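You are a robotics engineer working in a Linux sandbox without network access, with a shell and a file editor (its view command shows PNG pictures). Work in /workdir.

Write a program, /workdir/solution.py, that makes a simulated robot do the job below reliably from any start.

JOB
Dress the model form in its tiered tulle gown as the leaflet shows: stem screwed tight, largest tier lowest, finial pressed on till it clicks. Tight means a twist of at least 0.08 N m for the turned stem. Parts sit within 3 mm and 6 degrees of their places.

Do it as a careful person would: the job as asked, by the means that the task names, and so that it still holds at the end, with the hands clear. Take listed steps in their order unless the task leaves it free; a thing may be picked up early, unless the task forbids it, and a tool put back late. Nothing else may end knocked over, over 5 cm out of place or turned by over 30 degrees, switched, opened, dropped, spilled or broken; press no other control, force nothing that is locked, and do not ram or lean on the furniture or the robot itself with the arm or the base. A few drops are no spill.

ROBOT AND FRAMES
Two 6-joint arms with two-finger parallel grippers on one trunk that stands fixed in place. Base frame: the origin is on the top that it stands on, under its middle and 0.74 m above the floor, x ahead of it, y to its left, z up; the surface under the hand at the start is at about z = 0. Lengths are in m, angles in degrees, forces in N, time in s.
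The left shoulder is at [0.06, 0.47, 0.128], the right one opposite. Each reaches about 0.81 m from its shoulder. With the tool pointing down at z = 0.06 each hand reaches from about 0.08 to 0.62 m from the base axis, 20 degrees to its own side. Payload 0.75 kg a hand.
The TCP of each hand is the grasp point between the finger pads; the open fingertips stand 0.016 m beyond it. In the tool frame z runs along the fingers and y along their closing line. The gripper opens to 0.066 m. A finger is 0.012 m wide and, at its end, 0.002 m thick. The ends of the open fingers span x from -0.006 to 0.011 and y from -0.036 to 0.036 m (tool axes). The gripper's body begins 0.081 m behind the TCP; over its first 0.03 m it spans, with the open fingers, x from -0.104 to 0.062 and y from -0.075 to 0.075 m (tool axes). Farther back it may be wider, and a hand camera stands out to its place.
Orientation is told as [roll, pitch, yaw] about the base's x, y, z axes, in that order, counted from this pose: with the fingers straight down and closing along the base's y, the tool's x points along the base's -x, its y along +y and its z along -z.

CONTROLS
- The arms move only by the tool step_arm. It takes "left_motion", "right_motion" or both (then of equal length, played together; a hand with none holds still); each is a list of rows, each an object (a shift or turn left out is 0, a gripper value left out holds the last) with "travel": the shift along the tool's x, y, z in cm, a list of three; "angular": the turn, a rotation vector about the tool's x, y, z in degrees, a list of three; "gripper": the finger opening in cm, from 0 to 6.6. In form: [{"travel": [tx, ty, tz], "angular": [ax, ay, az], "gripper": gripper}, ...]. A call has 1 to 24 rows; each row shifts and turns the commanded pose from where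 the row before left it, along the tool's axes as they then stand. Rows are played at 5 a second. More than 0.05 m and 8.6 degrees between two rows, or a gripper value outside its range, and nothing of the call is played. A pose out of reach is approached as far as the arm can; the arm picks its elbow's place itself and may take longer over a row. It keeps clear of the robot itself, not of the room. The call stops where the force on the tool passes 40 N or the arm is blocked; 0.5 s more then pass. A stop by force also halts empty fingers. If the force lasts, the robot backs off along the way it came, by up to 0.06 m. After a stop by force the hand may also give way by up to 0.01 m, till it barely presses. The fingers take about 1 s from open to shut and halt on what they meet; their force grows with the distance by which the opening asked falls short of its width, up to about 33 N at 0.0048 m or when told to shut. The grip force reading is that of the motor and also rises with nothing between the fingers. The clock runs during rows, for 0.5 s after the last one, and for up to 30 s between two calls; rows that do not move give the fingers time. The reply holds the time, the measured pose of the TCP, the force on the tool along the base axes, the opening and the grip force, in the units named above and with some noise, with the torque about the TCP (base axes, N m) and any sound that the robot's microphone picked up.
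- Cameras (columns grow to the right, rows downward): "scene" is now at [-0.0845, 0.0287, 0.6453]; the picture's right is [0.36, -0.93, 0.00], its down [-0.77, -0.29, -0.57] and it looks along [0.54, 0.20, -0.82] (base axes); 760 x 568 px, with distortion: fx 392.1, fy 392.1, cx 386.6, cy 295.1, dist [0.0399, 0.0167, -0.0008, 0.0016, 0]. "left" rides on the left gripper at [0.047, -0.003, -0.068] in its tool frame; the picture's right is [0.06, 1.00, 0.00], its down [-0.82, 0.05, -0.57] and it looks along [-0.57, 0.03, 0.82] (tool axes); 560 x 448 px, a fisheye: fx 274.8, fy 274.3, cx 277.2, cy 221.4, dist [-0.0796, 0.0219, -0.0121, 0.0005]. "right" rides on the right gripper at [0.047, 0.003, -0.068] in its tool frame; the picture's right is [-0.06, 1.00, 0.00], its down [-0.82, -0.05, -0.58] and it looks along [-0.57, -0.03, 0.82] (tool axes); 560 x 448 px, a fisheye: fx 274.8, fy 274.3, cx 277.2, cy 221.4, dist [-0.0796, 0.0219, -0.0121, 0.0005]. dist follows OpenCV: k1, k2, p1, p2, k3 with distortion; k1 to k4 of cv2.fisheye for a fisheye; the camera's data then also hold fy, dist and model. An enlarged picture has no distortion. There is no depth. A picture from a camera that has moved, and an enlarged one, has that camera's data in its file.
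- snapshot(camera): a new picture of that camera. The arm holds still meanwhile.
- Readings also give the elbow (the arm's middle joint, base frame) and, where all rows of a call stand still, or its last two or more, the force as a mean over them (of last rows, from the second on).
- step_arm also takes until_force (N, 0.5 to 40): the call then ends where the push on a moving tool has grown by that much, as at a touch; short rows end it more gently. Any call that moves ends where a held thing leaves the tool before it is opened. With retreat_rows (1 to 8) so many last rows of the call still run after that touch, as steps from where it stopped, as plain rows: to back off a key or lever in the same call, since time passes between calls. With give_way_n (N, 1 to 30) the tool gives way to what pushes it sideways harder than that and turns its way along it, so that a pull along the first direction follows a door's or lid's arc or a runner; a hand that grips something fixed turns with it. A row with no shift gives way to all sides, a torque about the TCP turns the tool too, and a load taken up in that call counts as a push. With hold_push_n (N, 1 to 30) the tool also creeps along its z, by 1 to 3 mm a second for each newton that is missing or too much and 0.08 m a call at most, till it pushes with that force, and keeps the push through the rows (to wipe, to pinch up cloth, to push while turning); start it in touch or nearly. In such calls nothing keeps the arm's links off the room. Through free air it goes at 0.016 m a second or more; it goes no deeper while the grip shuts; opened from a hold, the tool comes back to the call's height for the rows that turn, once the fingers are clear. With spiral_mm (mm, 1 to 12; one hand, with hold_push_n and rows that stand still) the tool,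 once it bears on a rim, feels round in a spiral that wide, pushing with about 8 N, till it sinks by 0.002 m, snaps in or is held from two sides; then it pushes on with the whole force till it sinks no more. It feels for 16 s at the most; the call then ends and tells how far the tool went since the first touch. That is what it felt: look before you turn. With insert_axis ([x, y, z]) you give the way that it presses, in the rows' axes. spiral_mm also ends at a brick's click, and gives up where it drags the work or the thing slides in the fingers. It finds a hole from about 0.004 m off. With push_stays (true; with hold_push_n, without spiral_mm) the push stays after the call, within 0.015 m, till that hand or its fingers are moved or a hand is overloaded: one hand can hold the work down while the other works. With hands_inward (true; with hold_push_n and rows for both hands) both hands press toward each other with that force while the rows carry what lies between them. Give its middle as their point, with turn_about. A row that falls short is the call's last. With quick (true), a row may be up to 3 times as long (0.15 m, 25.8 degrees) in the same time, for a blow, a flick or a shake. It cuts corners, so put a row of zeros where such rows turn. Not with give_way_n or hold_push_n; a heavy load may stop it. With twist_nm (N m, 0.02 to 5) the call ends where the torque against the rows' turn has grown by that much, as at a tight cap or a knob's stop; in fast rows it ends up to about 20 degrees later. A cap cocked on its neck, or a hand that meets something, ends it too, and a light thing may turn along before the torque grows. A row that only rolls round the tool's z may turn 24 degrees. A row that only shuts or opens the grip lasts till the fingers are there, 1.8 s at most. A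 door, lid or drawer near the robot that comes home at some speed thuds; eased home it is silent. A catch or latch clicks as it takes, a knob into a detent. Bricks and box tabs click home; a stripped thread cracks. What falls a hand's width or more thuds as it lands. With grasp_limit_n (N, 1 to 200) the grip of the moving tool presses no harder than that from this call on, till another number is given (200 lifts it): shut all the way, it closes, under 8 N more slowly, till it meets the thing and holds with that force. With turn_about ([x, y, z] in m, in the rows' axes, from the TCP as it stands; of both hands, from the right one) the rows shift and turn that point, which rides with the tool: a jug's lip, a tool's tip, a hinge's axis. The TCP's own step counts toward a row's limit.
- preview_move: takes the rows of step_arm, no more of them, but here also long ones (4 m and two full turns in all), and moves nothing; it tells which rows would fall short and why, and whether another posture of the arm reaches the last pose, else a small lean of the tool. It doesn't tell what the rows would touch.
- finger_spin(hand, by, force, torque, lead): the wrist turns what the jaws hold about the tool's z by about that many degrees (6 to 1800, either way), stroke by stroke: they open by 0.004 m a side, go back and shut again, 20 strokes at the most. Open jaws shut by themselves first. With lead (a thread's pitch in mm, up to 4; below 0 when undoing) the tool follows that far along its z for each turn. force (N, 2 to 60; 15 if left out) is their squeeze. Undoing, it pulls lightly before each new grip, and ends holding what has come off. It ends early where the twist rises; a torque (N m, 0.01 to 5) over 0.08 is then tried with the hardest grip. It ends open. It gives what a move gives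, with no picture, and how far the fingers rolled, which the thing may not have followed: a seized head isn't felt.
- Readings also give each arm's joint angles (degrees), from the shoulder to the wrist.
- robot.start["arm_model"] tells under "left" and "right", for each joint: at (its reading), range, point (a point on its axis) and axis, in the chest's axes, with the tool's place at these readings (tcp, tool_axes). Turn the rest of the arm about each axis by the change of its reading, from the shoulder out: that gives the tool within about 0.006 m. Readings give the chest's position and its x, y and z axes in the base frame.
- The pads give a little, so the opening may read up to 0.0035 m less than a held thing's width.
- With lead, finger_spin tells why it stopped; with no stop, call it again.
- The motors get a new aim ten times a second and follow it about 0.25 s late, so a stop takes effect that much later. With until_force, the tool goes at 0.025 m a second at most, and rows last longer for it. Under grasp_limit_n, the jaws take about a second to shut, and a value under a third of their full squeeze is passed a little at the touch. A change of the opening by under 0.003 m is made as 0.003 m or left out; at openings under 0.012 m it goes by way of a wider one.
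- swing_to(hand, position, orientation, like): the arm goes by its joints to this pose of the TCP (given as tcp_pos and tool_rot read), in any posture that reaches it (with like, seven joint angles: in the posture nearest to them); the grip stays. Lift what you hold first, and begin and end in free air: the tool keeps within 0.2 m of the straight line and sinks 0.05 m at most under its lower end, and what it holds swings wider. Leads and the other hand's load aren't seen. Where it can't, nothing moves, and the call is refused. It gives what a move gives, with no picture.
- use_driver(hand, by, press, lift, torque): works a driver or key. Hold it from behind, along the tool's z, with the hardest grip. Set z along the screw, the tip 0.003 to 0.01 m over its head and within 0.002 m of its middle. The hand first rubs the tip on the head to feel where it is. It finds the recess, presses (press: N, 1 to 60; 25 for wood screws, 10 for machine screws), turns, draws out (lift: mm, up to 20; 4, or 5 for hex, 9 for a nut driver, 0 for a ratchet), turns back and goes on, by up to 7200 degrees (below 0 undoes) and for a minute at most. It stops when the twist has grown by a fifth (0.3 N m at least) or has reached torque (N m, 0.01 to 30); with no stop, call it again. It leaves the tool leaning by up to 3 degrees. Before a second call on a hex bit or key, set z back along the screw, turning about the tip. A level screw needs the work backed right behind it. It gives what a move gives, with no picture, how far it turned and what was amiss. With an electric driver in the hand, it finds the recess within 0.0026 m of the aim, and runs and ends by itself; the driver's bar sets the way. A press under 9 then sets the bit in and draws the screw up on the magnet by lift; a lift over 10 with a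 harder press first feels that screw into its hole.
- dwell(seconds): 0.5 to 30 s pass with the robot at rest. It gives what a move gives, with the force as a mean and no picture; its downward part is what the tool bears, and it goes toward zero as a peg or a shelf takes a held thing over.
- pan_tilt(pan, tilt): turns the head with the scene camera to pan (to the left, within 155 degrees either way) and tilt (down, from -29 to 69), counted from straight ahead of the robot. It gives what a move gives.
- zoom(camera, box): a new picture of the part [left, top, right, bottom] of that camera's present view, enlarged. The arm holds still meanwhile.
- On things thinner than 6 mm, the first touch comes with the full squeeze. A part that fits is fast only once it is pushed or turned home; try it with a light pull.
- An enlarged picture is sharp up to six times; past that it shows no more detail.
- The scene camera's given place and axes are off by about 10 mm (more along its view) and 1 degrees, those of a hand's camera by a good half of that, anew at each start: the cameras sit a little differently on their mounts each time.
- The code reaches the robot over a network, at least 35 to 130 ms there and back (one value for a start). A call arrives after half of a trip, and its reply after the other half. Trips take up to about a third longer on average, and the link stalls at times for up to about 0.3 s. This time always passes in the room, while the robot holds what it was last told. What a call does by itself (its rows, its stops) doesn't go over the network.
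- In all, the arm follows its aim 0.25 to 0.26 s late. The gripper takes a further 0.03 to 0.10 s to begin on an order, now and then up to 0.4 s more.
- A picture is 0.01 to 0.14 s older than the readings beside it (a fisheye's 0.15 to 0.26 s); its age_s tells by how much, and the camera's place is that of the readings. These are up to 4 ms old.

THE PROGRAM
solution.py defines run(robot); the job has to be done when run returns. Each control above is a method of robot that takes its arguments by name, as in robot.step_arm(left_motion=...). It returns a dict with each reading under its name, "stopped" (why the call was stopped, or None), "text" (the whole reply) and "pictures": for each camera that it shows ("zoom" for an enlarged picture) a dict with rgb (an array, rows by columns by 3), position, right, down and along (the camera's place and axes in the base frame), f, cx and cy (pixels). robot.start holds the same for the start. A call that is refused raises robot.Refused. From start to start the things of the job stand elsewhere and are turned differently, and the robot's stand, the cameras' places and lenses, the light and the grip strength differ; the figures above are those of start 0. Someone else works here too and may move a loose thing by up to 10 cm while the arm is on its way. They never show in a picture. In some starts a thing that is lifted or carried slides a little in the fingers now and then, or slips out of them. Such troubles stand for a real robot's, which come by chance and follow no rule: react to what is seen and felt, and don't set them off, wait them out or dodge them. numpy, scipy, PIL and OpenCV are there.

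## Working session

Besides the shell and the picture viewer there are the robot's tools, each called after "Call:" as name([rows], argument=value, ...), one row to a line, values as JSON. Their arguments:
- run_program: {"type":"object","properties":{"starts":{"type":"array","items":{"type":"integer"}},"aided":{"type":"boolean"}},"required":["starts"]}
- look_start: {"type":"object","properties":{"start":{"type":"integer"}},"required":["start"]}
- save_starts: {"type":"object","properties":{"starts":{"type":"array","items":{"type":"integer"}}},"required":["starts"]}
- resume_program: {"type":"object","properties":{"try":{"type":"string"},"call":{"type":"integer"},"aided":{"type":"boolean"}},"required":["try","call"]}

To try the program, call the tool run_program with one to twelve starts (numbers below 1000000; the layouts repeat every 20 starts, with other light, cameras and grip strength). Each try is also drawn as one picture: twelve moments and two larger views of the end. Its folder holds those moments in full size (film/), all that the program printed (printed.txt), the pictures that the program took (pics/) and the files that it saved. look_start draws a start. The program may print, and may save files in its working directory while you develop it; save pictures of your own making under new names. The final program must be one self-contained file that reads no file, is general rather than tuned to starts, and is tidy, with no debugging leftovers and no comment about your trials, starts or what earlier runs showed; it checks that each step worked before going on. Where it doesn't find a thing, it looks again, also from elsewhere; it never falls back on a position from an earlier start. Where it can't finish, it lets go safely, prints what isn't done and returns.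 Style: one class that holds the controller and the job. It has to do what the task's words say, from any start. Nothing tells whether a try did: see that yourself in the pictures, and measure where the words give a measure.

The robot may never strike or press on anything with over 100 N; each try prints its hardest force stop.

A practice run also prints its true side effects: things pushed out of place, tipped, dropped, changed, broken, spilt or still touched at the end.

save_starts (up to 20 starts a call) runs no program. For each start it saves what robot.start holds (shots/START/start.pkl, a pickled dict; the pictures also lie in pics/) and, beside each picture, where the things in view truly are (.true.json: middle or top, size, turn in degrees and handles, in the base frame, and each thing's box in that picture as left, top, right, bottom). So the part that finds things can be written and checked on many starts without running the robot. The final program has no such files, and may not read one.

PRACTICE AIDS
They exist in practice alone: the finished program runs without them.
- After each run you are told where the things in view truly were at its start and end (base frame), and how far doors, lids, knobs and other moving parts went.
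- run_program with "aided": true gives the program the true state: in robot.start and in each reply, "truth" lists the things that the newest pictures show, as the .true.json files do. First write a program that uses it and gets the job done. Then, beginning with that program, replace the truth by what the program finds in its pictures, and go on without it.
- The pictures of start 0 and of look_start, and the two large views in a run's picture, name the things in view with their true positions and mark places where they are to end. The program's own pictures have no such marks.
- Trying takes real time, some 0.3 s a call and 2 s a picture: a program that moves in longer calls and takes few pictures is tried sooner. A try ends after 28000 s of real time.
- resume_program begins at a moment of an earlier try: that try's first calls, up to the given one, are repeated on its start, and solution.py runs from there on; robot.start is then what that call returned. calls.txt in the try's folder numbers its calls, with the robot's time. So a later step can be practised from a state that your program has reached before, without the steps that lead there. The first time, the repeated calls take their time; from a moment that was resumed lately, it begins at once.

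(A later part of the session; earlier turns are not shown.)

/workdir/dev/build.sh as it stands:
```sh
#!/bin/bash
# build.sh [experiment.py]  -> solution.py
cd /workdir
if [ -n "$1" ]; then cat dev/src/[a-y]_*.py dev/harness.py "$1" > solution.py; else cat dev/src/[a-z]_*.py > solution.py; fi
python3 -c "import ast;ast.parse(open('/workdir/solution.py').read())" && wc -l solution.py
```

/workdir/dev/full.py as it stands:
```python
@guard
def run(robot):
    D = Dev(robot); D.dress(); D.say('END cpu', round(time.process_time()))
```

```bash
cd /workdir; df -h /workdir | tail -1; du -sh runs; dev/build.sh dev/full.py; cat dev/src/b_geom.py dev/src/c_vision.py dev/src/d_colour.py
```

```text
/dev/vda        252G   50G   32G  62% /
49G	runs
1977 solution.py
# ---------------------------------------------------------------------------------- geometry
def length(vectors):
    return np.linalg.norm(vectors, axis=-1)


def unit(vectors):
    return vectors / np.maximum(length(vectors)[..., None], 1e-15)


def spin(vectors):
    return Rotation.from_rotvec(vectors).as_matrix()


def euler(order, *angles):
    angles = np.stack(np.broadcast_arrays(*angles), -1)
    rotations = Rotation.from_euler(order, angles.reshape(-1, len(order))).as_matrix()
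    return rotations.reshape(*angles.shape[:-1], 3, 3)


def apply(rotations, vectors):
    return np.einsum('...ij,...j->...i', rotations, vectors)


def undo(rotations, vectors):
    return np.einsum('...ji,...j->...i', rotations, vectors)


def angle_between(a, b):
    return np.arctan2(length(np.cross(a, b)), np.sum(a * b, -1))


def align(a, b):
    """The least rotation that turns direction a into b."""
    about = unit(np.cross(a, b) + np.cross(a, [1e-8, 2e-8, 3e-8]))
    return spin(about * angle_between(a, b)[..., None])


def tool_axes(heading, lean):
    """Fingers down with the camera facing along heading, then leant to point that way."""
    return euler('ZY', heading, -np.asarray(lean)) @ TOOL_DOWN


def arm_chain(joints):
    """TCP, tool axes, wrist and elbow, told from the shoulder."""
    turn, lift, bend, twist, pitch, roll = np.moveaxis(joints, -1, 0)
    elbow = euler('ZY', turn, lift) @ UPPER_ARM
    forearm = euler('ZY', turn, lift + bend)
    wrist = elbow + FOREARM * forearm[..., 2]
    axes = forearm @ euler('ZYZ', twist, pitch, roll)
    return wrist + HAND * axes[..., 2], axes, wrist, elbow


def arm_joints(tcp, axes):
    """The inverse of arm_chain. Out of reach, the arm is stretched toward the pose."""
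    wrist = tcp - HAND * axes[..., 2]
    upper, span = length(UPPER_ARM), length(wrist)
    kink = np.arctan2(UPPER_ARM[0], UPPER_ARM[2])
    at_shoulder = np.clip((upper ** 2 + span ** 2 - FOREARM ** 2) / (2 * upper * span), -1, 1)
    at_elbow = np.clip((upper ** 2 + FOREARM ** 2 - span ** 2) / (2 * upper * FOREARM), -1, 1)
    turn = np.arctan2(wrist[..., 1], wrist[..., 0])
    lift = np.arctan2(length(wrist[..., :2]), wrist[..., 2]) - np.arccos(at_shoulder) - kink
    bend = np.pi - np.arccos(at_elbow) + kink
    rest = np.swapaxes(euler('ZY', turn, lift + bend), -1, -2) @ axes
    return np.stack([turn, lift, bend, np.arctan2(rest[..., 1, 2], rest[..., 0, 2]),
                     np.arccos(np.clip(rest[..., 2, 2], -1, 1)),
                     np.arctan2(rest[..., 2, 1], -rest[..., 2, 0])], -1)


def joint_room(joints):
    """The least angle by which a joint stays within its range; below 0 if one doesn't."""
    room = np.minimum(joints - JOINT_LOW, JOINT_HIGH - joints).min(-1)
    # With the long side of the gripper toward the forearm, the wrist folds less far.
    folded = np.where(abs(joints[..., 5]) > 90 * DEG, 110 * DEG - joints[..., 4], np.inf)
    return np.minimum(room, folded)


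def posture_cost(joints):
    """How awkward postures are: a joint near its limit, or the wrist turned far."""
    cramped = np.maximum(1 - joint_room(joints) / (15 * DEG), 0)
    return 2 * cramped ** 2 + 0.15 * joints[..., 5] ** 2 + 0.3 * joints[..., 3] ** 2


def base_distance(joints):
    """How far the body of a gripper is from the foot of its arm."""
    tcp, axes, _, _ = arm_chain(joints)
    return length(tcp - 0.08 * axes[..., 2] + 0.113 * UP)


def pose_steps(path):
    """The shifts and turns (degrees) along a path of joint angles, each in the tool's axes."""
    tcp, axes, _, _ = arm_chain(path)
    turns = Rotation.from_matrix(np.swapaxes(axes[:-1], 1, 2) @ axes[1:])
    return undo(axes[:-1], np.diff(tcp, axis=0)), turns.as_rotvec(degrees=True)


def motion_rows(path):
    return [{'travel': (100 * shift).tolist(), 'angular': turn.tolist()}
            for shift, turn in zip(*pose_steps(path))]


def hand_points(opening):
    """Points on the fingers, the camera and the body of a gripper, in tool axes."""
    points = [(x, side * (opening / 2 + y), z) for side in (-1, 1)
              for z, half, thick in ((0.016, 0.005, 0.003), (-0.005, 0.01, 0.012),
                                     (-0.03, 0.014, 0.022), (-0.055, 0.018, 0.03))
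              for x in (-half, max(half, 0.011)) for y in (0, thick)]
    points += [(x, y, -0.066) for x in (0.035, 0.056) for y in (-0.015, 0.015)]
    points += [(x, y, z) for x in np.linspace(-0.104, 0.062, 7)
               for y in np.linspace(-0.075, 0.075, 6) for z in (-0.081, -0.125)
               if z > -0.1 or abs(y) > 0.07 or not -0.1 < x < 0.06]
    points += [(x, y, -0.17) for x in (-0.04, 0.04) for y in (-0.04, 0.04)]
    return np.array(points)


def lowest_point(tcp, axes, opening):
    return tcp[..., 2] + (axes[..., 2, :] @ hand_points(opening).T).min(-1)


def on_axis(shape, pivot, axis, height):
    """The point of a part's axis at a height (mm) over its bottom."""
    return pivot + axis * (height - shape.pivot) / 1000


def grasp(shape, slant=0):
    """How a part is held: at which height (mm) and width, and how far beyond the TCP."""
    if slant == ENDWISE:
        top = shape.hull[-1][1]
        return Record(height=top / 2, width=top / 1000, beyond=PINCH - 0.003)
    return Record(height=shape.grip, width=shape.width / 1000, beyond=PINCH)


def opening_for(width):
    return min(width + 0.018, WIDE_OPEN)


def grasp_point(shape, pivot, axis, grip, axes):
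    """Where the TCP is when it holds a part."""
    return on_axis(shape, pivot, axis, grip.height) - grip.beyond * axes[..., 2]


def approaches(shape, axis):
    """For each slant, tool axes that are turned about a part's axis in several ways."""
    slanted = tool_axes(0, SLANTS)[:, None]
    if abs(axis[2]) > 0.95:
        return align(UP, axis) @ euler('ZY', np.arange(36) * 10 * DEG, 0) @ slanted
    level = unit(np.cross(UP, axis))
    rolls = np.add.outer([0, 180], [0, -8, 8, -15, 15, -22, 22]).ravel() * DEG
    axes = np.c_[np.cross(level, axis), level, axis] @ euler('ZY', rolls, 0) @ slanted
    if grasp(shape, ENDWISE).width > WIDE_OPEN - 0.01:
        return axes
    headings = np.arctan2(level[1], level[0]) + np.repeat([0, np.pi], 7)
    leans = np.tile([-35, -27, -20, -10, 10, 22, 35], 2) * DEG
    return np.vstack([axes, [tool_axes(headings, leans)]])


def ring_points(shape, rings, axis, count):
    """Points on rings (radius, height) around a part's axis, told from its pivot."""
    around = np.arange(count) * 2 * np.pi / count
    points = [(r * np.cos(a), r * np.sin(a), z - shape.pivot) for r, z in rings for a in around]
    return np.array(points) @ align(UP, axis).T / 1000


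def resting_height(shape, axis):
    """The height of a part's pivot when it rests on the table."""
    return -ring_points(shape, shape.body, axis, 20)[:, 2].min()


def middle_of(shape, pivot, axis):
    return on_axis(shape, pivot, axis, np.mean(shape.body, 0)[1])


def hull_points(shape, pivot, axis):
    return pivot + ring_points(shape, [(shape.hull[0][0], 0)] + shape.hull, axis, 10)


def hull_cylinders(shape, pivot, axis):
    """Upright cylinders (x, y, radius, top) that enclose a part."""
    if axis[2] > 0.95:
        return [(*pivot[:2], r / 1000, on_axis(shape, pivot, UP, z)[2]) for r, z in shape.hull]
    levels = [(shape.hull[0][0], 0)] + shape.hull
    balls = [(on_axis(shape, pivot, axis, z), r / 1000) for r, z in levels]
    return [(*middle[:2], r, middle[2] + r) for middle, r in balls]


def gap(points, cylinders):
    """The distance of each point from the nearest cylinder; below 0 inside one."""
    x, y, radius, top = np.array(cylinders, 'f4').T
    points = points.astype('f4')[..., None]
    beside = np.hypot(points[..., 0, :] - x, points[..., 1, :] - y) - radius
    return np.maximum(beside, points[..., 2, :] - top).min(-1)


# ---------------------------------------------------------------------------------- outlines
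def camera_axes(picture):
    return np.array([picture['right'], picture['down'], picture['along']]).T


def lens_pixel(picture, point):
    """Where a point, given in the camera's axes, lies in a picture that isn't enlarged."""
    k = picture['dist']
    off = length(point[:2]) + 1e-9
    if picture['model'] == 'fisheye':
        t = np.arctan2(off, point[2])
        radius = t * (1 + k[0] * t ** 2 + k[1] * t ** 4 + k[2] * t ** 6 + k[3] * t ** 8)
    else:
        t = off / max(point[2], 1e-3)
        radius = t * (1 + k[0] * t ** 2 + k[1] * t ** 4)
    return point[:2] / off * radius * picture['f'] + [picture['cx'], picture['cy']]


def pixels(view, points):
    return points[..., :2] / points[..., 2:] * view.f + view.centre


def visible(shape, points, eye):
    """Which points of a turned part no band of its profile hides from the eye (part's axes)."""
    r, z = np.array([row[:2] for row in shape.profile], float).T
    rise = np.where(abs(np.diff(z)) < 1e-3, 1e-3, np.diff(z))
    slope = np.diff(r) / rise
    ray = unit(eye - points)
    radius, growth = r[:-1] + slope * (points[:, 2:] - z[:-1]), slope * ray[:, 2:]
    a = np.sum(ray[:, :2] ** 2, 1, keepdims=True) - growth ** 2
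    b = np.sum(points[:, :2] * ray[:, :2], 1, keepdims=True) - radius * growth
    c = np.sum(points[:, :2] ** 2, 1, keepdims=True) - radius ** 2
    square = b * b - a * c
    hidden = np.zeros(len(points), bool)
    for sign in (1, -1):
        far = (sign * np.sqrt(np.maximum(square, 0)) - b) / np.where(abs(a) < 1e-12, 1e-12, a)
        share = (points[:, 2:] + far * ray[:, 2:] - z[:-1]) / rise
        hidden |= ((square > 0) & (far > 0.4) & (share >= 0) & (share <= 1)).any(1)
    return ~hidden


def outline(shape, eye, step):
    """Rows (point, tangent, is a ring) along the lines that a part shows, in its own axes (mm)."""
    lines = []
    circles = [(r, z, 0) for r, z, marks in shape.profile if 'r' in marks]
    for r, z, ring in circles + [(r, z, 1) for r, z in shape.rings]:
        count = int(np.clip(2 * np.pi * r / step, 12, 90))
        a = (np.arange(count) + 0.5) * 2 * np.pi / count
        lines.append(np.broadcast_arrays(r * np.cos(a), r * np.sin(a), z,
                                         -np.sin(a), np.cos(a), 0, ring))
    for (r1, z1, marks), (r2, z2, _) in zip(shape.profile, shape.profile[1:]):
        if 's' not in marks or z1 == z2:
            continue
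        cos = (r1 + (r2 - r1) / (z2 - z1) * (eye[2] - z1)) / eye[0]
        if abs(cos) < 1:
            count = max(1, int(np.hypot(r2 - r1, z2 - z1) / step))
            share = (np.arange(count) + 0.5) / count
            r, z = r1 + (r2 - r1) * share, z1 + (z2 - z1) * share
            for sin in np.sqrt(1 - cos ** 2) * np.array([1, -1]):
                lines.append(np.broadcast_arrays(r * cos, r * sin, z, (r2 - r1) * cos,
                                                 (r2 - r1) * sin, z2 - z1, 0))
    rows = np.hstack(lines).T
    return rows[visible(shape, rows[:, :3], eye)]


def trace(view, shape, pivot, axis, spacing):
    """The outline in a view: points (camera's axes), pixels, normals and which are rings."""
    base = pivot - axis * shape.pivot / 1000
    across = unit(base @ axis * axis - base + 1e-9)
    axes = np.c_[across, np.cross(axis, across), axis]
    rows = outline(shape, -base @ axes * 1000, max(spacing * pivot[2] * 1000 / view.f, 0.6))
    points = base + rows[:, :3] @ axes.T / 1000
    at = pixels(view, points)
    along = unit(pixels(view, points + unit(rows[:, 3:6]) @ axes.T * 1e-5) - at)
    keep = (at > 3).all(1) & (at < view.size - 4).all(1) & (points[:, 2] > 0.01)
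    return points[keep], at[keep], (along[:, ::-1] * [1, -1])[keep], rows[keep, 6] > 0


def edges_across(view, at, normals, rings, reach, blur, line_width):
    """Offsets along each normal at which an edge (or a bright line) lies, and their strengths."""
    if blur not in view.blurred:
        view.blurred[blur] = cv2.GaussianBlur(view.tone, (0, 0), blur)
    step = blur / 1.5
    k, count = max(1, round(line_width / step)), int(reach / step)
    offsets = np.arange(-count - k, count + k + 1) * step
    tone = 0
    for aside in (-2, 0, 2):
        start = at + aside * normals[:, ::-1] * [-1, 1]
        spots = (start[:, None] + offsets[:, None] * normals[:, None]).astype('f4')
        tone = tone + cv2.remap(view.blurred[blur], spots, None, cv2.INTER_LINEAR,
                                borderMode=cv2.BORDER_REPLICATE) / 3
    end = len(offsets) - k
    edge = length(tone[:, k + 1:end + 1] - tone[:, k - 1:end - 1]) * 1.875
    grey = tone.mean(2)
    left, right = grey[:, k:-k] - grey[:, :-2 * k], grey[:, k:-k] - grey[:, 2 * k:]
    line = np.where(np.minimum(left, right) > 0, 0.85 * (left + right), 0)
    strength = np.where(rings[:, None], line, edge)
    a, b, c = strength[:, :-2], strength[:, 1:-1], strength[:, 2:]
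    peak = (b > a) & (b >= c) & (b > 0.035)
    exact = offsets[k + 1:-k - 1] + step * 0.5 * (a - c) / np.minimum(a - 2 * b + c, -1e-9)
    return np.where(peak, exact, 0), np.where(peak, b / (b + 0.15), 0)


def edge_field(view, shrink):
    """The direction of the edges in a shrunk view, as cosine and sine of twice its angle."""
    if shrink not in view.fields:
        small = cv2.resize(view.tone, None, fx=shrink, fy=shrink, interpolation=cv2.INTER_AREA)
        small = cv2.GaussianBlur(small, (0, 0), 0.8)
        dx, dy = cv2.Sobel(small, cv2.CV_32F, 1, 0) / 8, cv2.Sobel(small, cv2.CV_32F, 0, 1) / 8
        xx, yy, xy = (dx * dx).sum(2), (dy * dy).sum(2), (dx * dy).sum(2)
        field = np.dstack([xx - yy, 2 * xy]) / (xx + yy + 4e-4)[..., None]
        view.fields[shrink] = cv2.GaussianBlur(field, (0, 0), 1)
    return view.fields[shrink]


def slide_outline(view, shape, pivot, axes, reach, scales=(1,)):
    """Slides outlines over a view; gives (score, pivot, axis) of the best places, best first."""
    shrink = min(1, pivot[2] / view.f / 0.0005)
    n = int(reach / pivot[2] * view.f * shrink) + 1
    field = np.pad(edge_field(view, shrink), ((n, n + 1), (n, n + 1), (0, 0)))
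    found = []
    for axis in axes:
        for scale in scales:
            _, at, normals, _ = trace(view, shape, pivot * scale, axis, 2 / shrink)
            if len(at) < 10:
                continue
            nx, ny = normals.T.astype('f4')
            cells = np.round((at + 0.5) * shrink - 0.5).astype(int)
            score = sum(field[y:y + 2 * n + 1, x:x + 2 * n + 1] @ weight for (x, y), weight
                        in zip(cells, np.c_[nx * nx - ny * ny, 2 * nx * ny])) / len(at)
            for _ in range(2):
                y, x = np.unravel_index(score.argmax(), score.shape)
                shift = np.array([x - n, y - n, 0]) / shrink * pivot[2] / view.f
                found.append((score[y, x], (pivot + shift) * scale, axis))
                score[max(0, y - 4):y + 5, max(0, x - 4):x + 5] = -1
    return sorted(found, key=lambda place: -place[0])


def fit_outline(view, shape, pivot, axis, tilt_doubt):
    """Draws an outline onto the edges near it. Gives its pose in the camera's axes, how well the
    edges back it (power) and how firmly they fix it (information), or None."""
    first_pivot, first_axis = pivot, axis
    prior = np.repeat([0.01, tilt_doubt], 3) ** -2.0
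    mm = view.f / pivot[2] / 1000
    widths = max(mm, 2) * 0.7 ** np.arange(12)
    for width in [*widths[widths > 0.7], 0.7, 0.7]:
        points, at, normals, rings = trace(view, shape, pivot, axis, 6)
        if len(points) < 12:
            return None
        offsets, strengths = edges_across(view, at, normals, rings, 3 * width + 2,
                                          1 + (width > 4.5), max(0.7 * mm, 2))
        pull = np.c_[normals, -np.sum(normals * points[:, :2], 1) / points[:, 2]]
        pull *= view.f / points[:, 2:]
        slopes = np.c_[pull, np.cross(points - pivot, pull)]
        back = np.r_[first_pivot - pivot, np.cross(axis, first_axis)]
        step = np.zeros(6)
        for _ in range(3):
            votes = strengths * np.exp(-0.5 * ((offsets - (slopes @ step)[:, None]) / width) ** 2)
            total = votes.sum(1)
            weighted = slopes.T * total / (total + 0.1) / max(width, 1) ** 2 / 4
            information = weighted @ slopes
            aims = (votes * offsets).sum(1) / (total + 1e-9)
            step = np.linalg.solve(information + np.diag(prior), weighted @ aims + prior * back)
        pivot, axis = pivot + step[:3], spin(step[3:]) @ axis
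    near = abs(offsets - (slopes @ step)[:, None]) < max(1, 0.12 * mm)
    return Record(pivot=pivot, axis=axis, power=(strengths * near).max(1).mean(),
                  information=information)


def best_fit(view, shape, pivot, axes, reach, tilt_doubt):
    """Seeks a part within reach of a place, with its axis near one of axes (camera's axes)."""
    scales = (0.92, 1, 1.08) if reach > 0.012 and len(axes) == 1 else (1,)
    places = slide_outline(view, shape, pivot, axes, reach, scales)[:3 + len(axes) // 4]
    fits = [fit_outline(view, shape, at, axis, tilt_doubt) for _, at, axis in places]
    return max(filter(None, fits), key=lambda fit: fit.power, default=None)


def fit_weights(fit):
    """Two directions across the fitted axis, and the matrix that turns a miss of the pivot and
    a tilt about these directions into standard deviations."""
    across = align(UP, fit.axis)[:, :2]
    pick = np.block([[np.eye(3), np.zeros((3, 3))], [np.zeros((2, 3)), across.T]])
    spread = pick @ np.linalg.inv(fit.information + np.eye(6)) @ pick.T
    spread += np.diag([3e-4, 3e-4, 3e-4, 0.005, 0.005]) ** 2
    spread[:3, :3] += np.outer(fit.pivot, fit.pivot) * 0.004 ** 2
    return across, np.linalg.cholesky(np.linalg.inv(spread)).T


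# ---------------------------------------------------------------------------------- colours
def colour_shares(view):
    """For each of the colours, a map of how surely the pixels of a view have it."""
    tone = cv2.GaussianBlur(view.tone, (0, 0), 0.8)
    wooden = tone[tone[..., 0] - tone[..., 2] > 0.22]
    tone -= np.median(wooden, 0) if len(wooden) else 0
    red, green, blue = np.moveaxis(tone, 2, 0)
    looks = np.dstack([tone.mean(2), red - green, blue - green])
    near = {name: np.exp(-0.5 * length((looks - middle) / spread) ** 2).astype('f4')
            for name, (middle, spread) in COLOURS.items()}
    total = sum(near.values()) + 0.02
    return {name: share / total for name, share in near.items()}


def likeness(view, shape, pivots, axis):
    """For each pivot, by how much a part's silhouette holds more of the part's colours than the
    band around it does."""
    colour = sum(view.colours[name] for name in shape.colours)
    colour = cv2.GaussianBlur(colour, (0, 0), shape.hull[0][0] / 25)
    ways = euler('ZY', np.arange(20) * 18 * DEG, 0)[:, :2, 0].astype('f4')
    pivots = (np.atleast_2d(pivots) - view.place) @ view.axes
    body = pivots[:, None] + ring_points(shape, shape.body, axis, 20) @ view.axes
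    body = pixels(view, body).astype('f4')
    rim = np.take_along_axis(body, (ways @ body.swapaxes(1, 2)).argmax(2)[..., None], 1)
    middle, margin = rim.mean(1, keepdims=True), ways * view.f / pivots[:, 2, None, None]
    inside = np.hstack([middle + share * (rim - middle) for share in (0.45, 0.72, 0.92)])
    outside = np.hstack([middle + 1.04 * (rim - middle) + far * margin for far in (0.001, 0.005)])
    held, spilt = (cv2.remap(colour, spots.astype('f4'), None, cv2.INTER_LINEAR).mean(1)
                   for spots in (inside, outside))
    return np.where(((outside > 0) & (outside < view.size)).all((1, 2)), held - spilt, 0)


def ruff_shape(view, pivot):
    """Which way up the ruff lies, told by where its frill shows round its collar."""
    upright, overturned = (likeness(view, shape, pivot, UP)[0]
                           for shape in (SHAPES['ruff'], OVERTURNED))
    return OVERTURNED if overturned > upright + 0.1 else SHAPES['ruff']


def lightness_agrees(view, shape, fit):
    """Whether a fitted part is as dark or as pale as it should be, if its shape has probes."""
    tones = []
    for ring in getattr(shape, 'probes', ()):
        points = fit.pivot + ring_points(shape, [ring], fit.axis, 24)
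        spots = pixels(view, points[length(points).argsort()[:12]]).astype('f4')
        tones.append(np.median(cv2.remap(view.tone, spots[None], None, cv2.INTER_LINEAR)))
    return not tones or (tones[0] < tones[1] - shape.dark) == ('black' in shape.colours)
```

Call:
run_program(starts=[249,250,253,254,255,256,257,258,259,271,272,265])

```text
start 249: the program ran to its end; ended at 893 s after 808 calls; force stops 0; side effects: none; picture: runs/076_start249/film.png
truly, at the start (base frame, m): model form foot middle [0.327, 0.033, 0.017], turned -60.0 degrees; hoop cage middle [0.138, -0.095, 0.038], turned -51.0 degrees; largest tulle tier middle [0.42, 0.467, 0.056], turned -179.0 degrees; large tulle tier middle [0.406, 0.266, 0.046], turned 88.0 degrees; medium tulle tier middle [0.466, -0.168, 0.04], turned -174.0 degrees; small tulle tier middle [0.465, 0.08, 0.033], turned 90.0 degrees; satin sash middle [0.204, 0.209, 0.014], turned 142.0 degrees; model bodice middle [0.165, 0.049, 0.04], turned -38.0 degrees; neck ruff middle [0.26, 0.425, 0.006], turned 114.0 degrees; pearl choker middle [0.282, -0.161, 0.004], turned -129.0 degrees; turned stem middle [0.336, 0.138, 0.014], turned -94.0 degrees; neck finial middle [0.132, 0.214, 0.01], turned -148.0 degrees; double bearing middle [0.295, -0.25, 0.015], turned -90.0 degrees; half bearing middle [0.22, -0.25, 0.008], turned -90.0 degrees; double bearing middle [0.295, -0.306, 0.015], turned -90.0 degrees; half bearing middle [0.22, -0.306, 0.008], turned -90.0 degrees
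truly, at the end (base frame, m): model form foot middle [0.328, 0.032, 0.017], turned -61.0 degrees; hoop cage middle [0.328, 0.032, 0.058], turned -51.0 degrees; largest tulle tier middle [0.327, 0.032, 0.062], turned 92.0 degrees; large tulle tier middle [0.327, 0.032, 0.094], turned 28.0 degrees; medium tulle tier middle [0.327, 0.032, 0.123], turned -145.0 degrees; small tulle tier middle [0.327, 0.032, 0.152], turned 71.0 degrees; satin sash middle [0.327, 0.032, 0.186], turned 83.0 degrees; model bodice middle [0.326, 0.031, 0.228], turned -60.0 degrees; neck ruff middle [0.327, 0.032, 0.246], turned -166.0 degrees; pearl choker middle [0.327, 0.032, 0.255], turned 80.0 degrees; turned stem middle [0.328, 0.032, 0.046], turned -174.0 degrees; neck finial middle [0.327, 0.032, 0.273], turned 105.0 degrees; rubber buffer middle [0.295, -0.418, 0.007], turned -90.0 degrees; feed block middle [0.445, -0.5, 0.027], turned -90.0 degrees; half bearing middle [0.22, -0.418, 0.008], turned -90.0 degrees; rubber buffer middle [0.295, -0.362, 0.007], turned -90.0 degrees
Setback: the left arm stopped: stopped in row 3 (left hand): the held thing left the tool; the commanded pose is now the measured one
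The form is dressed.

start 250: the program ran to its end; ended at 855 s after 792 calls; force stops 0; side effects: none; picture: runs/076_start250/film.png
truly, at the start (base frame, m): model form foot middle [0.3, 0.095, 0.017], turned -90.0 degrees; hoop cage middle [0.184, -0.12, 0.038], turned 45.0 degrees; largest tulle tier middle [0.407, 0.466, 0.056], turned 72.0 degrees; large tulle tier middle [0.44, 0.255, 0.046], turned 90.0 degrees; medium tulle tier middle [0.385, -0.106, 0.04], turned -101.0 degrees; small tulle tier middle [0.445, 0.079, 0.033], turned 34.0 degrees; satin sash middle [0.159, 0.009, 0.014], turned 179.0 degrees; model bodice middle [0.201, 0.265, 0.04], turned 164.0 degrees; neck ruff middle [0.293, 0.27, 0.006], turned -167.0 degrees; pearl choker middle [0.163, 0.155, 0.004], turned 90.0 degrees; turned stem middle [0.104, 0.083, 0.014], turned 177.0 degrees; neck finial middle [0.183, 0.323, 0.01], turned -37.0 degrees; double bearing middle [0.295, -0.25, 0.015], turned -90.0 degrees; half bearing middle [0.22, -0.25, 0.008], turned -90.0 degrees; double bearing middle [0.295, -0.306, 0.015], turned -90.0 degrees; chalk cartridge middle [0.395, 0.635, 0.022], turned 90.0 degrees
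truly, at the end (base frame, m): model form foot middle [0.3, 0.094, 0.017], turned -90.0 degrees; largest tulle tier middle [0.3, 0.094, 0.062], turned 11.0 degrees; large tulle tier middle [0.3, 0.094, 0.094], turned 49.0 degrees; medium tulle tier middle [0.299, 0.094, 0.123], turned -101.0 degrees; small tulle tier middle [0.299, 0.094, 0.152], turned 63.0 degrees; satin sash middle [0.3, 0.094, 0.186], turned 179.0 degrees; model bodice middle [0.3, 0.096, 0.228], turned 163.0 degrees; neck ruff middle [0.299, 0.095, 0.246], turned 154.0 degrees; pearl choker middle [0.299, 0.095, 0.255], turned 141.0 degrees; neck finial middle [0.299, 0.095, 0.273], turned 132.0 degrees; rubber buffer middle [0.295, -0.418, 0.007], turned -90.0 degrees; feed block middle [0.445, -0.5, 0.027], turned -90.0 degrees; half bearing middle [0.22, -0.418, 0.008], turned -90.0 degrees; rubber buffer middle [0.295, -0.362, 0.007], turned -90.0 degrees; half bearing middle [0.22, -0.362, 0.008], turned -90.0 degrees; thumb nut middle [0.445, -0.595, 0.008], turned 90.0 degrees
The form is dressed.

start 253: the program ran to its end; ended at 928 s after 1120 calls; force stops 0; side effects: none; picture: runs/076_start253/film.png
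truly, at the start (base frame, m): model form foot middle [0.304, 0.102, 0.017], turned -88.0 degrees; hoop cage middle [0.274, -0.087, 0.038], turned 13.0 degrees; largest tulle tier middle [0.405, 0.482, 0.056], turned 25.0 degrees; large tulle tier middle [0.408, 0.273, 0.046], turned 97.0 degrees; medium tulle tier middle [0.475, -0.148, 0.04], turned -145.0 degrees; small tulle tier middle [0.457, 0.044, 0.033], turned 95.0 degrees; satin sash middle [0.123, 0.279, 0.014], turned 22.0 degrees; model bodice middle [0.192, 0.371, 0.04], turned 173.0 degrees; neck ruff middle [0.197, 0.518, 0.006], turned 173.0 degrees; pearl choker middle [0.252, 0.207, 0.004], turned 36.0 degrees; turned stem middle [0.114, 0.192, 0.014], turned 127.0 degrees; neck finial middle [0.264, 0.353, 0.01], turned 8.0 degrees; feed block middle [0.445, -0.5, 0.027], turned -90.0 degrees; rubber buffer middle [0.295, -0.418, 0.007], turned -90.0 degrees; thumb nut middle [0.445, -0.595, 0.008], turned 90.0 degrees; fluter yoke middle [0.39, -0.325, 0.014], turned -90.0 degrees
truly, at the end (base frame, m): model form foot middle [0.304, 0.102, 0.017], turned -88.0 degrees; hoop cage middle [0.304, 0.102, 0.058], turned 24.0 degrees; largest tulle tier middle [0.304, 0.102, 0.062], turned -35.0 degrees; large tulle tier middle [0.303, 0.102, 0.094], turned 68.0 degrees; medium tulle tier middle [0.304, 0.102, 0.123], turned -114.0 degrees; small tulle tier middle [0.304, 0.102, 0.152], turned 55.0 degrees; satin sash middle [0.304, 0.102, 0.186], turned 1.0 degrees; model bodice middle [0.304, 0.103, 0.228], turned 153.0 degrees; neck ruff middle [0.304, 0.103, 0.246], turned -168.0 degrees; pearl choker middle [0.304, 0.102, 0.255], turned -130.0 degrees; turned stem middle [0.304, 0.102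, 0.046], turned 43.0 degrees; neck finial middle [0.304, 0.102, 0.273], turned 137.0 degrees; rubber buffer middle [0.295, -0.418, 0.007], turned -90.0 degrees; feed block middle [0.445, -0.5, 0.027], turned -90.0 degrees; half bearing middle [0.22, -0.418, 0.008], turned -90.0 degrees; rubber buffer middle [0.295, -0.362, 0.007], turned -90.0 degrees
Setback: the left arm stopped: stopped in row 5 (left hand): the held thing left the tool; the commanded pose is now the measured one
Setback: the pearl choker does not go onto the neck ruff
The form is dressed.

start 254: the program ran to its end; ended at 802 s after 895 calls; force stops 0; side effects: none; picture: runs/076_start254/film.png
truly, at the start (base frame, m): model form foot middle [0.338, 0.088, 0.017], turned -85.0 degrees; hoop cage middle [0.186, -0.087, 0.038], turned 155.0 degrees; largest tulle tier middle [0.416, 0.479, 0.056], turned 87.0 degrees; large tulle tier middle [0.417, 0.267, 0.046], turned 164.0 degrees; medium tulle tier middle [0.412, -0.088, 0.04], turned 30.0 degrees; small tulle tier middle [0.465, 0.08, 0.033], turned 90.0 degrees; satin sash middle [0.15, 0.241, 0.014], turned 4.0 degrees; model bodice middle [0.072, 0.225, 0.04], turned 20.0 degrees; neck ruff middle [0.021, 0.321, 0.006], turned -108.0 degrees; pearl choker middle [0.137, 0.045, 0.004], turned 9.0 degrees; turned stem middle [0.226, 0.201, 0.014], turned 107.0 degrees; neck finial middle [0.281, 0.302, 0.01], turned -177.0 degrees; feed block middle [0.445, -0.5, 0.027], turned -90.0 degrees; rubber buffer middle [0.295, -0.418, 0.007], turned -90.0 degrees; thumb nut middle [0.445, -0.595, 0.008], turned 90.0 degrees; fluter yoke middle [0.39, -0.325, 0.014], turned -90.0 degrees
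truly, at the end (base frame, m): model form foot middle [0.338, 0.087, 0.017], turned -86.0 degrees; largest tulle tier middle [0.338, 0.087, 0.062], turned 37.0 degrees; large tulle tier middle [0.338, 0.088, 0.094], turned 144.0 degrees; medium tulle tier middle [0.339, 0.087, 0.123], turned 29.0 degrees; small tulle tier middle [0.338, 0.088, 0.152], turned 50.0 degrees; satin sash middle [0.338, 0.087, 0.186], turned -27.0 degrees; model bodice middle [0.34, 0.087, 0.228], turned 58.0 degrees; neck ruff middle [0.338, 0.088, 0.246], turned 120.0 degrees; pearl choker middle [0.338, 0.087, 0.255], turned 37.0 degrees; turned stem middle [0.338, 0.087, 0.046], turned -93.0 degrees; neck finial middle [0.339, 0.087, 0.273], turned 122.0 degrees; rubber buffer middle [0.295, -0.418, 0.007], turned -90.0 degrees; half bearing middle [0.22, -0.418, 0.008], turned -90.0 degrees; feed block middle [0.445, -0.5, 0.027], turned -90.0 degrees; rubber buffer middle [0.295, -0.362, 0.007], turned -90.0 degrees; half bearing middle [0.22, -0.362, 0.008], turned -90.0 degrees
The form is dressed.

start 255: the program ran to its end; ended at 768 s after 646 calls; force stops 0; side effects: none; picture: runs/076_start255/film.png
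truly, at the start (base frame, m): model form foot middle [0.3, 0.08, 0.017], turned -99.0 degrees; hoop cage middle [0.207, -0.093, 0.038], turned -43.0 degrees; largest tulle tier middle [0.407, 0.452, 0.056], turned 94.0 degrees; large tulle tier middle [0.442, 0.234, 0.046], turned 90.0 degrees; medium tulle tier middle [0.433, -0.08, 0.04], turned 94.0 degrees; small tulle tier middle [0.442, 0.079, 0.033], turned -80.0 degrees; satin sash middle [0.299, 0.267, 0.014], turned -165.0 degrees; model bodice middle [0.203, 0.337, 0.04], turned 162.0 degrees; neck ruff middle [0.244, 0.428, 0.006], turned -54.0 degrees; pearl choker middle [0.317, 0.182, 0.004], turned -37.0 degrees; turned stem middle [0.191, 0.179, 0.014], turned -94.0 degrees; neck finial middle [0.243, 0.213, 0.01], turned 74.0 degrees; double bearing middle [0.295, -0.25, 0.015], turned -90.0 degrees; half bearing middle [0.22, -0.25, 0.008], turned -90.0 degrees; double bearing middle [0.295, -0.306, 0.015], turned -90.0 degrees; chalk cartridge middle [0.395, 0.635, 0.022], turned 90.0 degrees
truly, at the end (base frame, m): model form foot middle [0.3, 0.08, 0.017], turned -99.0 degrees; hoop cage middle [0.3, 0.079, 0.058], turned -23.0 degrees; largest tulle tier middle [0.3, 0.08, 0.062], turned 33.0 degrees; large tulle tier middle [0.3, 0.08, 0.094], turned 60.0 degrees; medium tulle tier middle [0.3, 0.08, 0.123], turned 112.0 degrees; small tulle tier middle [0.3, 0.08, 0.152], turned -131.0 degrees; satin sash middle [0.299, 0.079, 0.186], turned 133.0 degrees; model bodice middle [0.301, 0.081, 0.228], turned 140.0 degrees; neck ruff middle [0.3, 0.08, 0.246], turned -75.0 degrees; pearl choker middle [0.3, 0.08, 0.255], turned 90.0 degrees; turned stem middle [0.3, 0.08, 0.046], turned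 -149.0 degrees; neck finial middle [0.3, 0.08, 0.273], turned 108.0 degrees; rubber buffer middle [0.295, -0.418, 0.007], turned -90.0 degrees; feed block middle [0.445, -0.5, 0.027], turned -90.0 degrees; half bearing middle [0.22, -0.418, 0.008], turned -90.0 degrees; rubber buffer middle [0.295, -0.362, 0.007], turned -90.0 degrees
The form is dressed.

start 256: the program ran to its end; ended at 946 s after 959 calls; force stops 0; side effects: none; picture: runs/076_start256/film.png
truly, at the start (base frame, m): model form foot middle [0.322, 0.076, 0.017], turned -10.0 degrees; hoop cage middle [0.155, -0.143, 0.038], turned 87.0 degrees; largest tulle tier middle [0.43, 0.44, 0.056], turned 90.0 degrees; large tulle tier middle [0.436, 0.239, 0.046], turned 91.0 degrees; medium tulle tier middle [0.451, -0.133, 0.04], turned 93.0 degrees; small tulle tier middle [0.46, 0.078, 0.033], turned 86.0 degrees; satin sash middle [0.269, 0.368, 0.014], turned -161.0 degrees; model bodice middle [0.249, 0.217, 0.04], turned -3.0 degrees; neck ruff middle [0.248, 0.467, 0.006], turned -86.0 degrees; pearl choker middle [0.224, 0.023, 0.004], turned 61.0 degrees; turned stem middle [0.158, 0.365, 0.014], turned -60.0 degrees; neck finial middle [0.312, 0.42, 0.01], turned -174.0 degrees; double bearing middle [0.295, -0.25, 0.015], turned -90.0 degrees; half bearing middle [0.22, -0.25, 0.008], turned -90.0 degrees; double bearing middle [0.295, -0.306, 0.015], turned -90.0 degrees; half bearing middle [0.22, -0.306, 0.008], turned -90.0 degrees
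truly, at the end (base frame, m): model form foot middle [0.323, 0.075, 0.017], turned -10.0 degrees; hoop cage middle [0.323, 0.074, 0.058], turned 112.0 degrees; largest tulle tier middle [0.323, 0.075, 0.062], turned 40.0 degrees; large tulle tier middle [0.323, 0.075, 0.094], turned 51.0 degrees; medium tulle tier middle [0.323, 0.075, 0.123], turned 113.0 degrees; small tulle tier middle [0.323, 0.075, 0.152], turned 116.0 degrees; satin sash middle [0.323, 0.074, 0.186], turned 118.0 degrees; model bodice middle [0.323, 0.073, 0.228], turned -13.0 degrees; neck ruff middle [0.323, 0.074, 0.246], turned -145.0 degrees; pearl choker middle [0.323, 0.075, 0.255], turned 10.0 degrees; turned stem middle [0.323, 0.075, 0.046], turned -94.0 degrees; neck finial middle [0.323, 0.074, 0.273], turned 135.0 degrees; rubber buffer middle [0.295, -0.418, 0.007], turned -90.0 degrees; feed block middle [0.445, -0.5, 0.027], turned -90.0 degrees; half bearing middle [0.22, -0.418, 0.008], turned -90.0 degrees; rubber buffer middle [0.295, -0.362, 0.007], turned -90.0 degrees
The form is dressed.

start 257: the program ran to its end; ended at 880 s after 895 calls; force stops 0; side effects: none; picture: runs/076_start257/film.png
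truly, at the start (base frame, m): model form foot middle [0.284, 0.057, 0.017], turned -88.0 degrees; hoop cage middle [0.219, -0.125, 0.038], turned -52.0 degrees; largest tulle tier middle [0.363, 0.459, 0.056], turned -121.0 degrees; large tulle tier middle [0.431, 0.25, 0.046], turned 90.0 degrees; medium tulle tier middle [0.401, -0.136, 0.04], turned -111.0 degrees; small tulle tier middle [0.423, 0.056, 0.033], turned -11.0 degrees; satin sash middle [0.126, 0.007, 0.014], turned -14.0 degrees; model bodice middle [0.077, 0.186, 0.04], turned -71.0 degrees; neck ruff middle [0.309, 0.25, 0.006], turned -175.0 degrees; pearl choker middle [0.292, 0.143, 0.004], turned 171.0 degrees; turned stem middle [0.214, 0.256, 0.014], turned 154.0 degrees; neck finial middle [0.201, 0.491, 0.01], turned -109.0 degrees; double bearing middle [0.295, -0.25, 0.015], turned -90.0 degrees; half bearing middle [0.22, -0.25, 0.008], turned -90.0 degrees; chalk cartridge middle [0.395, 0.635, 0.022], turned 90.0 degrees; gown leaflet middle [0.629, 0.195, 0.133], turned -90.0 degrees
truly, at the end (base frame, m): model form foot middle [0.283, 0.057, 0.017], turned -88.0 degrees; largest tulle tier middle [0.283, 0.057, 0.062], turned 179.0 degrees; large tulle tier middle [0.283, 0.056, 0.094], turned 50.0 degrees; medium tulle tier middle [0.283, 0.056, 0.123], turned -81.0 degrees; small tulle tier middle [0.283, 0.056, 0.152], turned -71.0 degrees; satin sash middle [0.283, 0.056, 0.186], turned 66.0 degrees; model bodice middle [0.282, 0.055, 0.228], turned -52.0 degrees; neck ruff middle [0.283, 0.056, 0.246], turned 164.0 degrees; pearl choker middle [0.283, 0.056, 0.255], turned -161.0 degrees; turned stem middle [0.283, 0.057, 0.046], turned -171.0 degrees; neck finial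 middle [0.283, 0.056, 0.273], turned 149.0 degrees; rubber buffer middle [0.295, -0.418, 0.007], turned -90.0 degrees; feed block middle [0.445, -0.5, 0.027], turned -90.0 degrees; half bearing middle [0.22, -0.418, 0.008], turned -90.0 degrees; rubber buffer middle [0.295, -0.362, 0.007], turned -90.0 degrees; half bearing middle [0.22, -0.362, 0.008], turned -90.0 degrees
The form is dressed.

start 258: the program ran to its end; ended at 826 s after 694 calls; force stops 0; side effects: none; picture: runs/076_start258/film.png
truly, at the start (base frame, m): model form foot middle [0.282, 0.074, 0.017], turned -93.0 degrees; hoop cage middle [0.207, -0.124, 0.038], turned -60.0 degrees; largest tulle tier middle [0.425, 0.442, 0.056], turned 86.0 degrees; large tulle tier middle [0.44, 0.255, 0.046], turned 90.0 degrees; medium tulle tier middle [0.381, -0.15, 0.04], turned -170.0 degrees; small tulle tier middle [0.442, 0.089, 0.033], turned 158.0 degrees; satin sash middle [0.221, 0.341, 0.014], turned 159.0 degrees; model bodice middle [0.162, 0.074, 0.04], turned -48.0 degrees; neck ruff middle [0.175, 0.189, 0.006], turned -117.0 degrees; pearl choker middle [0.317, 0.233, 0.004], turned -66.0 degrees; turned stem middle [0.281, 0.336, 0.014], turned -170.0 degrees; neck finial middle [0.081, 0.171, 0.01], turned 25.0 degrees; feed block middle [0.445, -0.5, 0.027], turned -90.0 degrees; rubber buffer middle [0.295, -0.418, 0.007], turned -90.0 degrees; thumb nut middle [0.445, -0.595, 0.008], turned 90.0 degrees; fluter yoke middle [0.39, -0.325, 0.014], turned -90.0 degrees
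truly, at the end (base frame, m): model form foot middle [0.283, 0.073, 0.017], turned -93.0 degrees; hoop cage middle [0.283, 0.073, 0.058], turned -40.0 degrees; largest tulle tier middle [0.283, 0.072, 0.062], turned 26.0 degrees; large tulle tier middle [0.283, 0.073, 0.094], turned 49.0 degrees; medium tulle tier middle [0.283, 0.073, 0.123], turned -141.0 degrees; small tulle tier middle [0.283, 0.073, 0.152], turned 178.0 degrees; satin sash middle [0.283, 0.073, 0.186], turned 140.0 degrees; model bodice middle [0.282, 0.072, 0.228], turned -38.0 degrees; neck ruff middle [0.283, 0.073, 0.246], turned -127.0 degrees; pearl choker middle [0.283, 0.074, 0.255], turned -104.0 degrees; turned stem middle [0.283, 0.073, 0.046], turned 120.0 degrees; neck finial middle [0.283, 0.073, 0.273], turned 120.0 degrees; rubber buffer middle [0.295, -0.418, 0.007], turned -90.0 degrees; feed block middle [0.445, -0.5, 0.027], turned -90.0 degrees; half bearing middle [0.22, -0.418, 0.008], turned -90.0 degrees; rubber buffer middle [0.295, -0.362, 0.007], turned -90.0 degrees
Setback: the left arm stopped: stopped in row 3 (left hand): the held thing left the tool; the commanded pose is now the measured one
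The form is dressed.

start 259: the program ran to its end; ended at 866 s after 982 calls; force stops 0; side effects: none; picture: runs/076_start259/film.png
truly, at the start (base frame, m): model form foot middle [0.32, 0.072, 0.017], turned 95.0 degrees; hoop cage middle [0.226, -0.102, 0.038], turned -106.0 degrees; largest tulle tier middle [0.494, 0.462, 0.056], turned -72.0 degrees; large tulle tier middle [0.42, 0.247, 0.046], turned 89.0 degrees; medium tulle tier middle [0.422, -0.115, 0.04], turned -114.0 degrees; small tulle tier middle [0.448, 0.059, 0.033], turned 90.0 degrees; satin sash middle [0.285, 0.257, 0.014], turned -51.0 degrees; model bodice middle [0.181, 0.547, 0.04], turned -129.0 degrees; neck ruff middle [0.181, 0.302, 0.006], turned 100.0 degrees; pearl choker middle [0.197, 0.015, 0.004], turned -152.0 degrees; turned stem middle [0.296, 0.175, 0.014], turned 68.0 degrees; neck finial middle [0.139, 0.123, 0.01], turned 129.0 degrees; feed block middle [0.445, -0.5, 0.027], turned -90.0 degrees; rubber buffer middle [0.295, -0.418, 0.007], turned -90.0 degrees; thumb nut middle [0.445, -0.595, 0.008], turned 90.0 degrees; fluter yoke middle [0.39, -0.325, 0.014], turned -90.0 degrees
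truly, at the end (base frame, m): model form foot middle [0.32, 0.07, 0.017], turned 94.0 degrees; largest tulle tier middle [0.321, 0.07, 0.062], turned -136.0 degrees; large tulle tier middle [0.321, 0.07, 0.094], turned 60.0 degrees; medium tulle tier middle [0.321, 0.07, 0.123], turned -88.0 degrees; small tulle tier middle [0.321, 0.07, 0.152], turned 70.0 degrees; satin sash middle [0.321, 0.07, 0.186], turned -50.0 degrees; model bodice middle [0.321, 0.071, 0.228], turned 141.0 degrees; neck ruff middle [0.321, 0.07, 0.246], turned 88.0 degrees; pearl choker middle [0.321, 0.07, 0.255], turned 109.0 degrees; turned stem middle [0.32, 0.07, 0.046], turned 150.0 degrees; neck finial middle [0.32, 0.07, 0.273], turned 95.0 degrees; rubber buffer middle [0.295, -0.418, 0.007], turned -90.0 degrees; feed block middle [0.445, -0.5, 0.027], turned -90.0 degrees; half bearing middle [0.22, -0.418, 0.008], turned -90.0 degrees; rubber buffer middle [0.295, -0.362, 0.007], turned -90.0 degrees; half bearing middle [0.22, -0.362, 0.008], turned -90.0 degrees
The form is dressed.

start 271: the program ran to its end; ended at 768 s after 887 calls; force stops 0; side effects: none; picture: runs/076_start271/film.png
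truly, at the start (base frame, m): model form foot middle [0.325, 0.122, 0.017], turned -13.0 degrees; hoop cage middle [0.151, -0.024, 0.038], turned 10.0 degrees; largest tulle tier middle [0.419, 0.504, 0.056], turned 79.0 degrees; large tulle tier middle [0.434, 0.31, 0.046], turned 91.0 degrees; medium tulle tier middle [0.345, -0.077, 0.04], turned -86.0 degrees; small tulle tier middle [0.459, 0.12, 0.033], turned 88.0 degrees; satin sash middle [0.192, 0.148, 0.014], turned 37.0 degrees; model bodice middle [0.309, 0.333, 0.04], turned -107.0 degrees; neck ruff middle [0.167, 0.375, 0.006], turned -179.0 degrees; pearl choker middle [0.236, 0.342, 0.004], turned -79.0 degrees; turned stem middle [0.168, 0.227, 0.014], turned -6.0 degrees; neck finial middle [0.17, 0.074, 0.01], turned -167.0 degrees; feed block middle [0.445, -0.45, 0.027], turned -90.0 degrees; thumb nut middle [0.445, -0.545, 0.008], turned 90.0 degrees; thumb nut middle [0.445, -0.61, 0.008], turned 90.0 degrees; rubber buffer middle [0.295, -0.368, 0.007], turned -90.0 degrees
truly, at the end (base frame, m): model form foot middle [0.327, 0.119, 0.017], turned -15.0 degrees; hoop cage middle [0.327, 0.119, 0.058], turned -10.0 degrees; largest tulle tier middle [0.327, 0.119, 0.062], turned 29.0 degrees; large tulle tier middle [0.327, 0.119, 0.094], turned 61.0 degrees; medium tulle tier middle [0.327, 0.119, 0.123], turned -75.0 degrees; small tulle tier middle [0.327, 0.119, 0.152], turned 125.0 degrees; satin sash middle [0.327, 0.119, 0.186], turned 6.0 degrees; model bodice middle [0.326, 0.119, 0.228], turned -128.0 degrees; neck ruff middle [0.326, 0.118, 0.246], turned 79.0 degrees; pearl choker middle [0.327, 0.119, 0.255], turned -88.0 degrees; turned stem middle [0.327, 0.119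, 0.046], turned 124.0 degrees; neck finial middle [0.327, 0.119, 0.273], turned 95.0 degrees; feed block middle [0.445, -0.45, 0.027], turned -90.0 degrees; rubber buffer middle [0.295, -0.368, 0.007], turned -90.0 degrees; thumb nut middle [0.445, -0.545, 0.008], turned 90.0 degrees; half bearing middle [0.22, -0.368, 0.008], turned -90.0 degrees
The form is dressed.

start 272: the program ran to its end; ended at 864 s after 761 calls; force stops 0; side effects: none; picture: runs/076_start272/film.png
truly, at the start (base frame, m): model form foot middle [0.314, 0.013, 0.017], turned 34.0 degrees; hoop cage middle [0.149, -0.014, 0.038], turned 173.0 degrees; largest tulle tier middle [0.41, 0.488, 0.056], turned 64.0 degrees; large tulle tier middle [0.435, 0.239, 0.046], turned 89.0 degrees; medium tulle tier middle [0.392, -0.151, 0.04], turned 80.0 degrees; small tulle tier middle [0.459, 0.083, 0.033], turned 91.0 degrees; satin sash middle [0.156, 0.364, 0.014], turned -145.0 degrees; model bodice middle [0.247, 0.559, 0.014], turned 130.0 degrees; neck ruff middle [0.142, 0.215, 0.006], turned -145.0 degrees; pearl choker middle [0.161, 0.113, 0.004], turned -55.0 degrees; turned stem middle [0.227, 0.216, 0.014], turned 144.0 degrees; neck finial middle [0.321, 0.157, 0.01], turned -98.0 degrees; feed block middle [0.445, -0.5, 0.027], turned -90.0 degrees; rubber buffer middle [0.295, -0.418, 0.007], turned -90.0 degrees; thumb nut middle [0.445, -0.595, 0.008], turned 90.0 degrees; fluter yoke middle [0.39, -0.325, 0.014], turned -90.0 degrees
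truly, at the end (base frame, m): model form foot middle [0.315, 0.015, 0.017], turned 33.0 degrees; largest tulle tier middle [0.315, 0.015, 0.062], turned -7.0 degrees; large tulle tier middle [0.315, 0.015, 0.094], turned 59.0 degrees; medium tulle tier middle [0.315, 0.015, 0.123], turned 100.0 degrees; small tulle tier middle [0.315, 0.015, 0.152], turned 121.0 degrees; satin sash middle [0.315, 0.015, 0.186], turned -35.0 degrees; model bodice middle [0.316, 0.015, 0.228], turned 79.0 degrees; neck ruff middle [0.315, 0.015, 0.246], turned 85.0 degrees; pearl choker middle [0.315, 0.015, 0.255], turned 85.0 degrees; turned stem middle [0.315, 0.015, 0.046], turned 169.0 degrees; neck finial middle [0.315, 0.016, 0.273], turned 154.0 degrees; rubber buffer middle [0.295, -0.418, 0.007], turned -90.0 degrees; half bearing middle [0.22, -0.418, 0.008], turned -90.0 degrees; feed block middle [0.445, -0.5, 0.027], turned -90.0 degrees; rubber buffer middle [0.295, -0.362, 0.007], turned -90.0 degrees; half bearing middle [0.22, -0.362, 0.008], turned -90.0 degrees
Setback: the bodice did not stay where it was put
Setback: the left arm does not reach
The form is dressed.

start 265: the program ran to its end; ended at 846 s after 910 calls; force stops 0; side effects: none; picture: runs/076_start265/film.png
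truly, at the start (base frame, m): model form foot middle [0.079, 0.225, 0.017], turned -90.0 degrees; hoop cage middle [0.192, -0.08, 0.038], turned -75.0 degrees; largest tulle tier middle [0.38, 0.464, 0.056], turned -88.0 degrees; large tulle tier middle [0.41, 0.279, 0.046], turned 90.0 degrees; medium tulle tier middle [0.464, -0.151, 0.04], turned 177.0 degrees; small tulle tier middle [0.439, 0.001, 0.033], turned 100.0 degrees; satin sash middle [0.389, 0.124, 0.014], turned 155.0 degrees; model bodice middle [0.223, 0.093, 0.04], turned -15.0 degrees; neck ruff middle [0.244, 0.18, 0.006], turned -29.0 degrees; pearl choker middle [0.328, -0.011, 0.004], turned -69.0 degrees; turned stem middle [0.179, 0.271, 0.014], turned -128.0 degrees; neck finial middle [0.305, 0.091, 0.01], turned 175.0 degrees; double bearing middle [0.295, -0.25, 0.015], turned -90.0 degrees; chalk cartridge middle [0.395, 0.635, 0.022], turned 90.0 degrees; half bearing middle [0.22, -0.25, 0.008], turned -90.0 degrees; double bearing middle [0.295, -0.306, 0.015], turned -90.0 degrees
truly, at the end (base frame, m): largest tulle tier middle [0.079, 0.223, 0.062], turned -168.0 degrees; large tulle tier middle [0.079, 0.223, 0.094], turned 39.0 degrees; medium tulle tier middle [0.079, 0.223, 0.123], turned -161.0 degrees; small tulle tier middle [0.08, 0.223, 0.152], turned 70.0 degrees; satin sash middle [0.079, 0.223, 0.186], turned 116.0 degrees; model bodice middle [0.078, 0.223, 0.228], turned -33.0 degrees; neck ruff middle [0.079, 0.224, 0.246], turned -77.0 degrees; pearl choker middle [0.079, 0.224, 0.255], turned -82.0 degrees; turned stem middle [0.079, 0.223, 0.046], turned 160.0 degrees; neck finial middle [0.079, 0.224, 0.273], turned 111.0 degrees; rubber buffer middle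 [0.295, -0.418, 0.007], turned -90.0 degrees; feed block middle [0.445, -0.5, 0.027], turned -90.0 degrees; half bearing middle [0.22, -0.418, 0.008], turned -90.0 degrees; rubber buffer middle [0.295, -0.362, 0.007], turned -90.0 degrees; half bearing middle [0.22, -0.362, 0.008], turned -90.0 degrees; double bearing middle [0.295, -0.306, 0.015], turned -90.0 degrees
The form is dressed.
```

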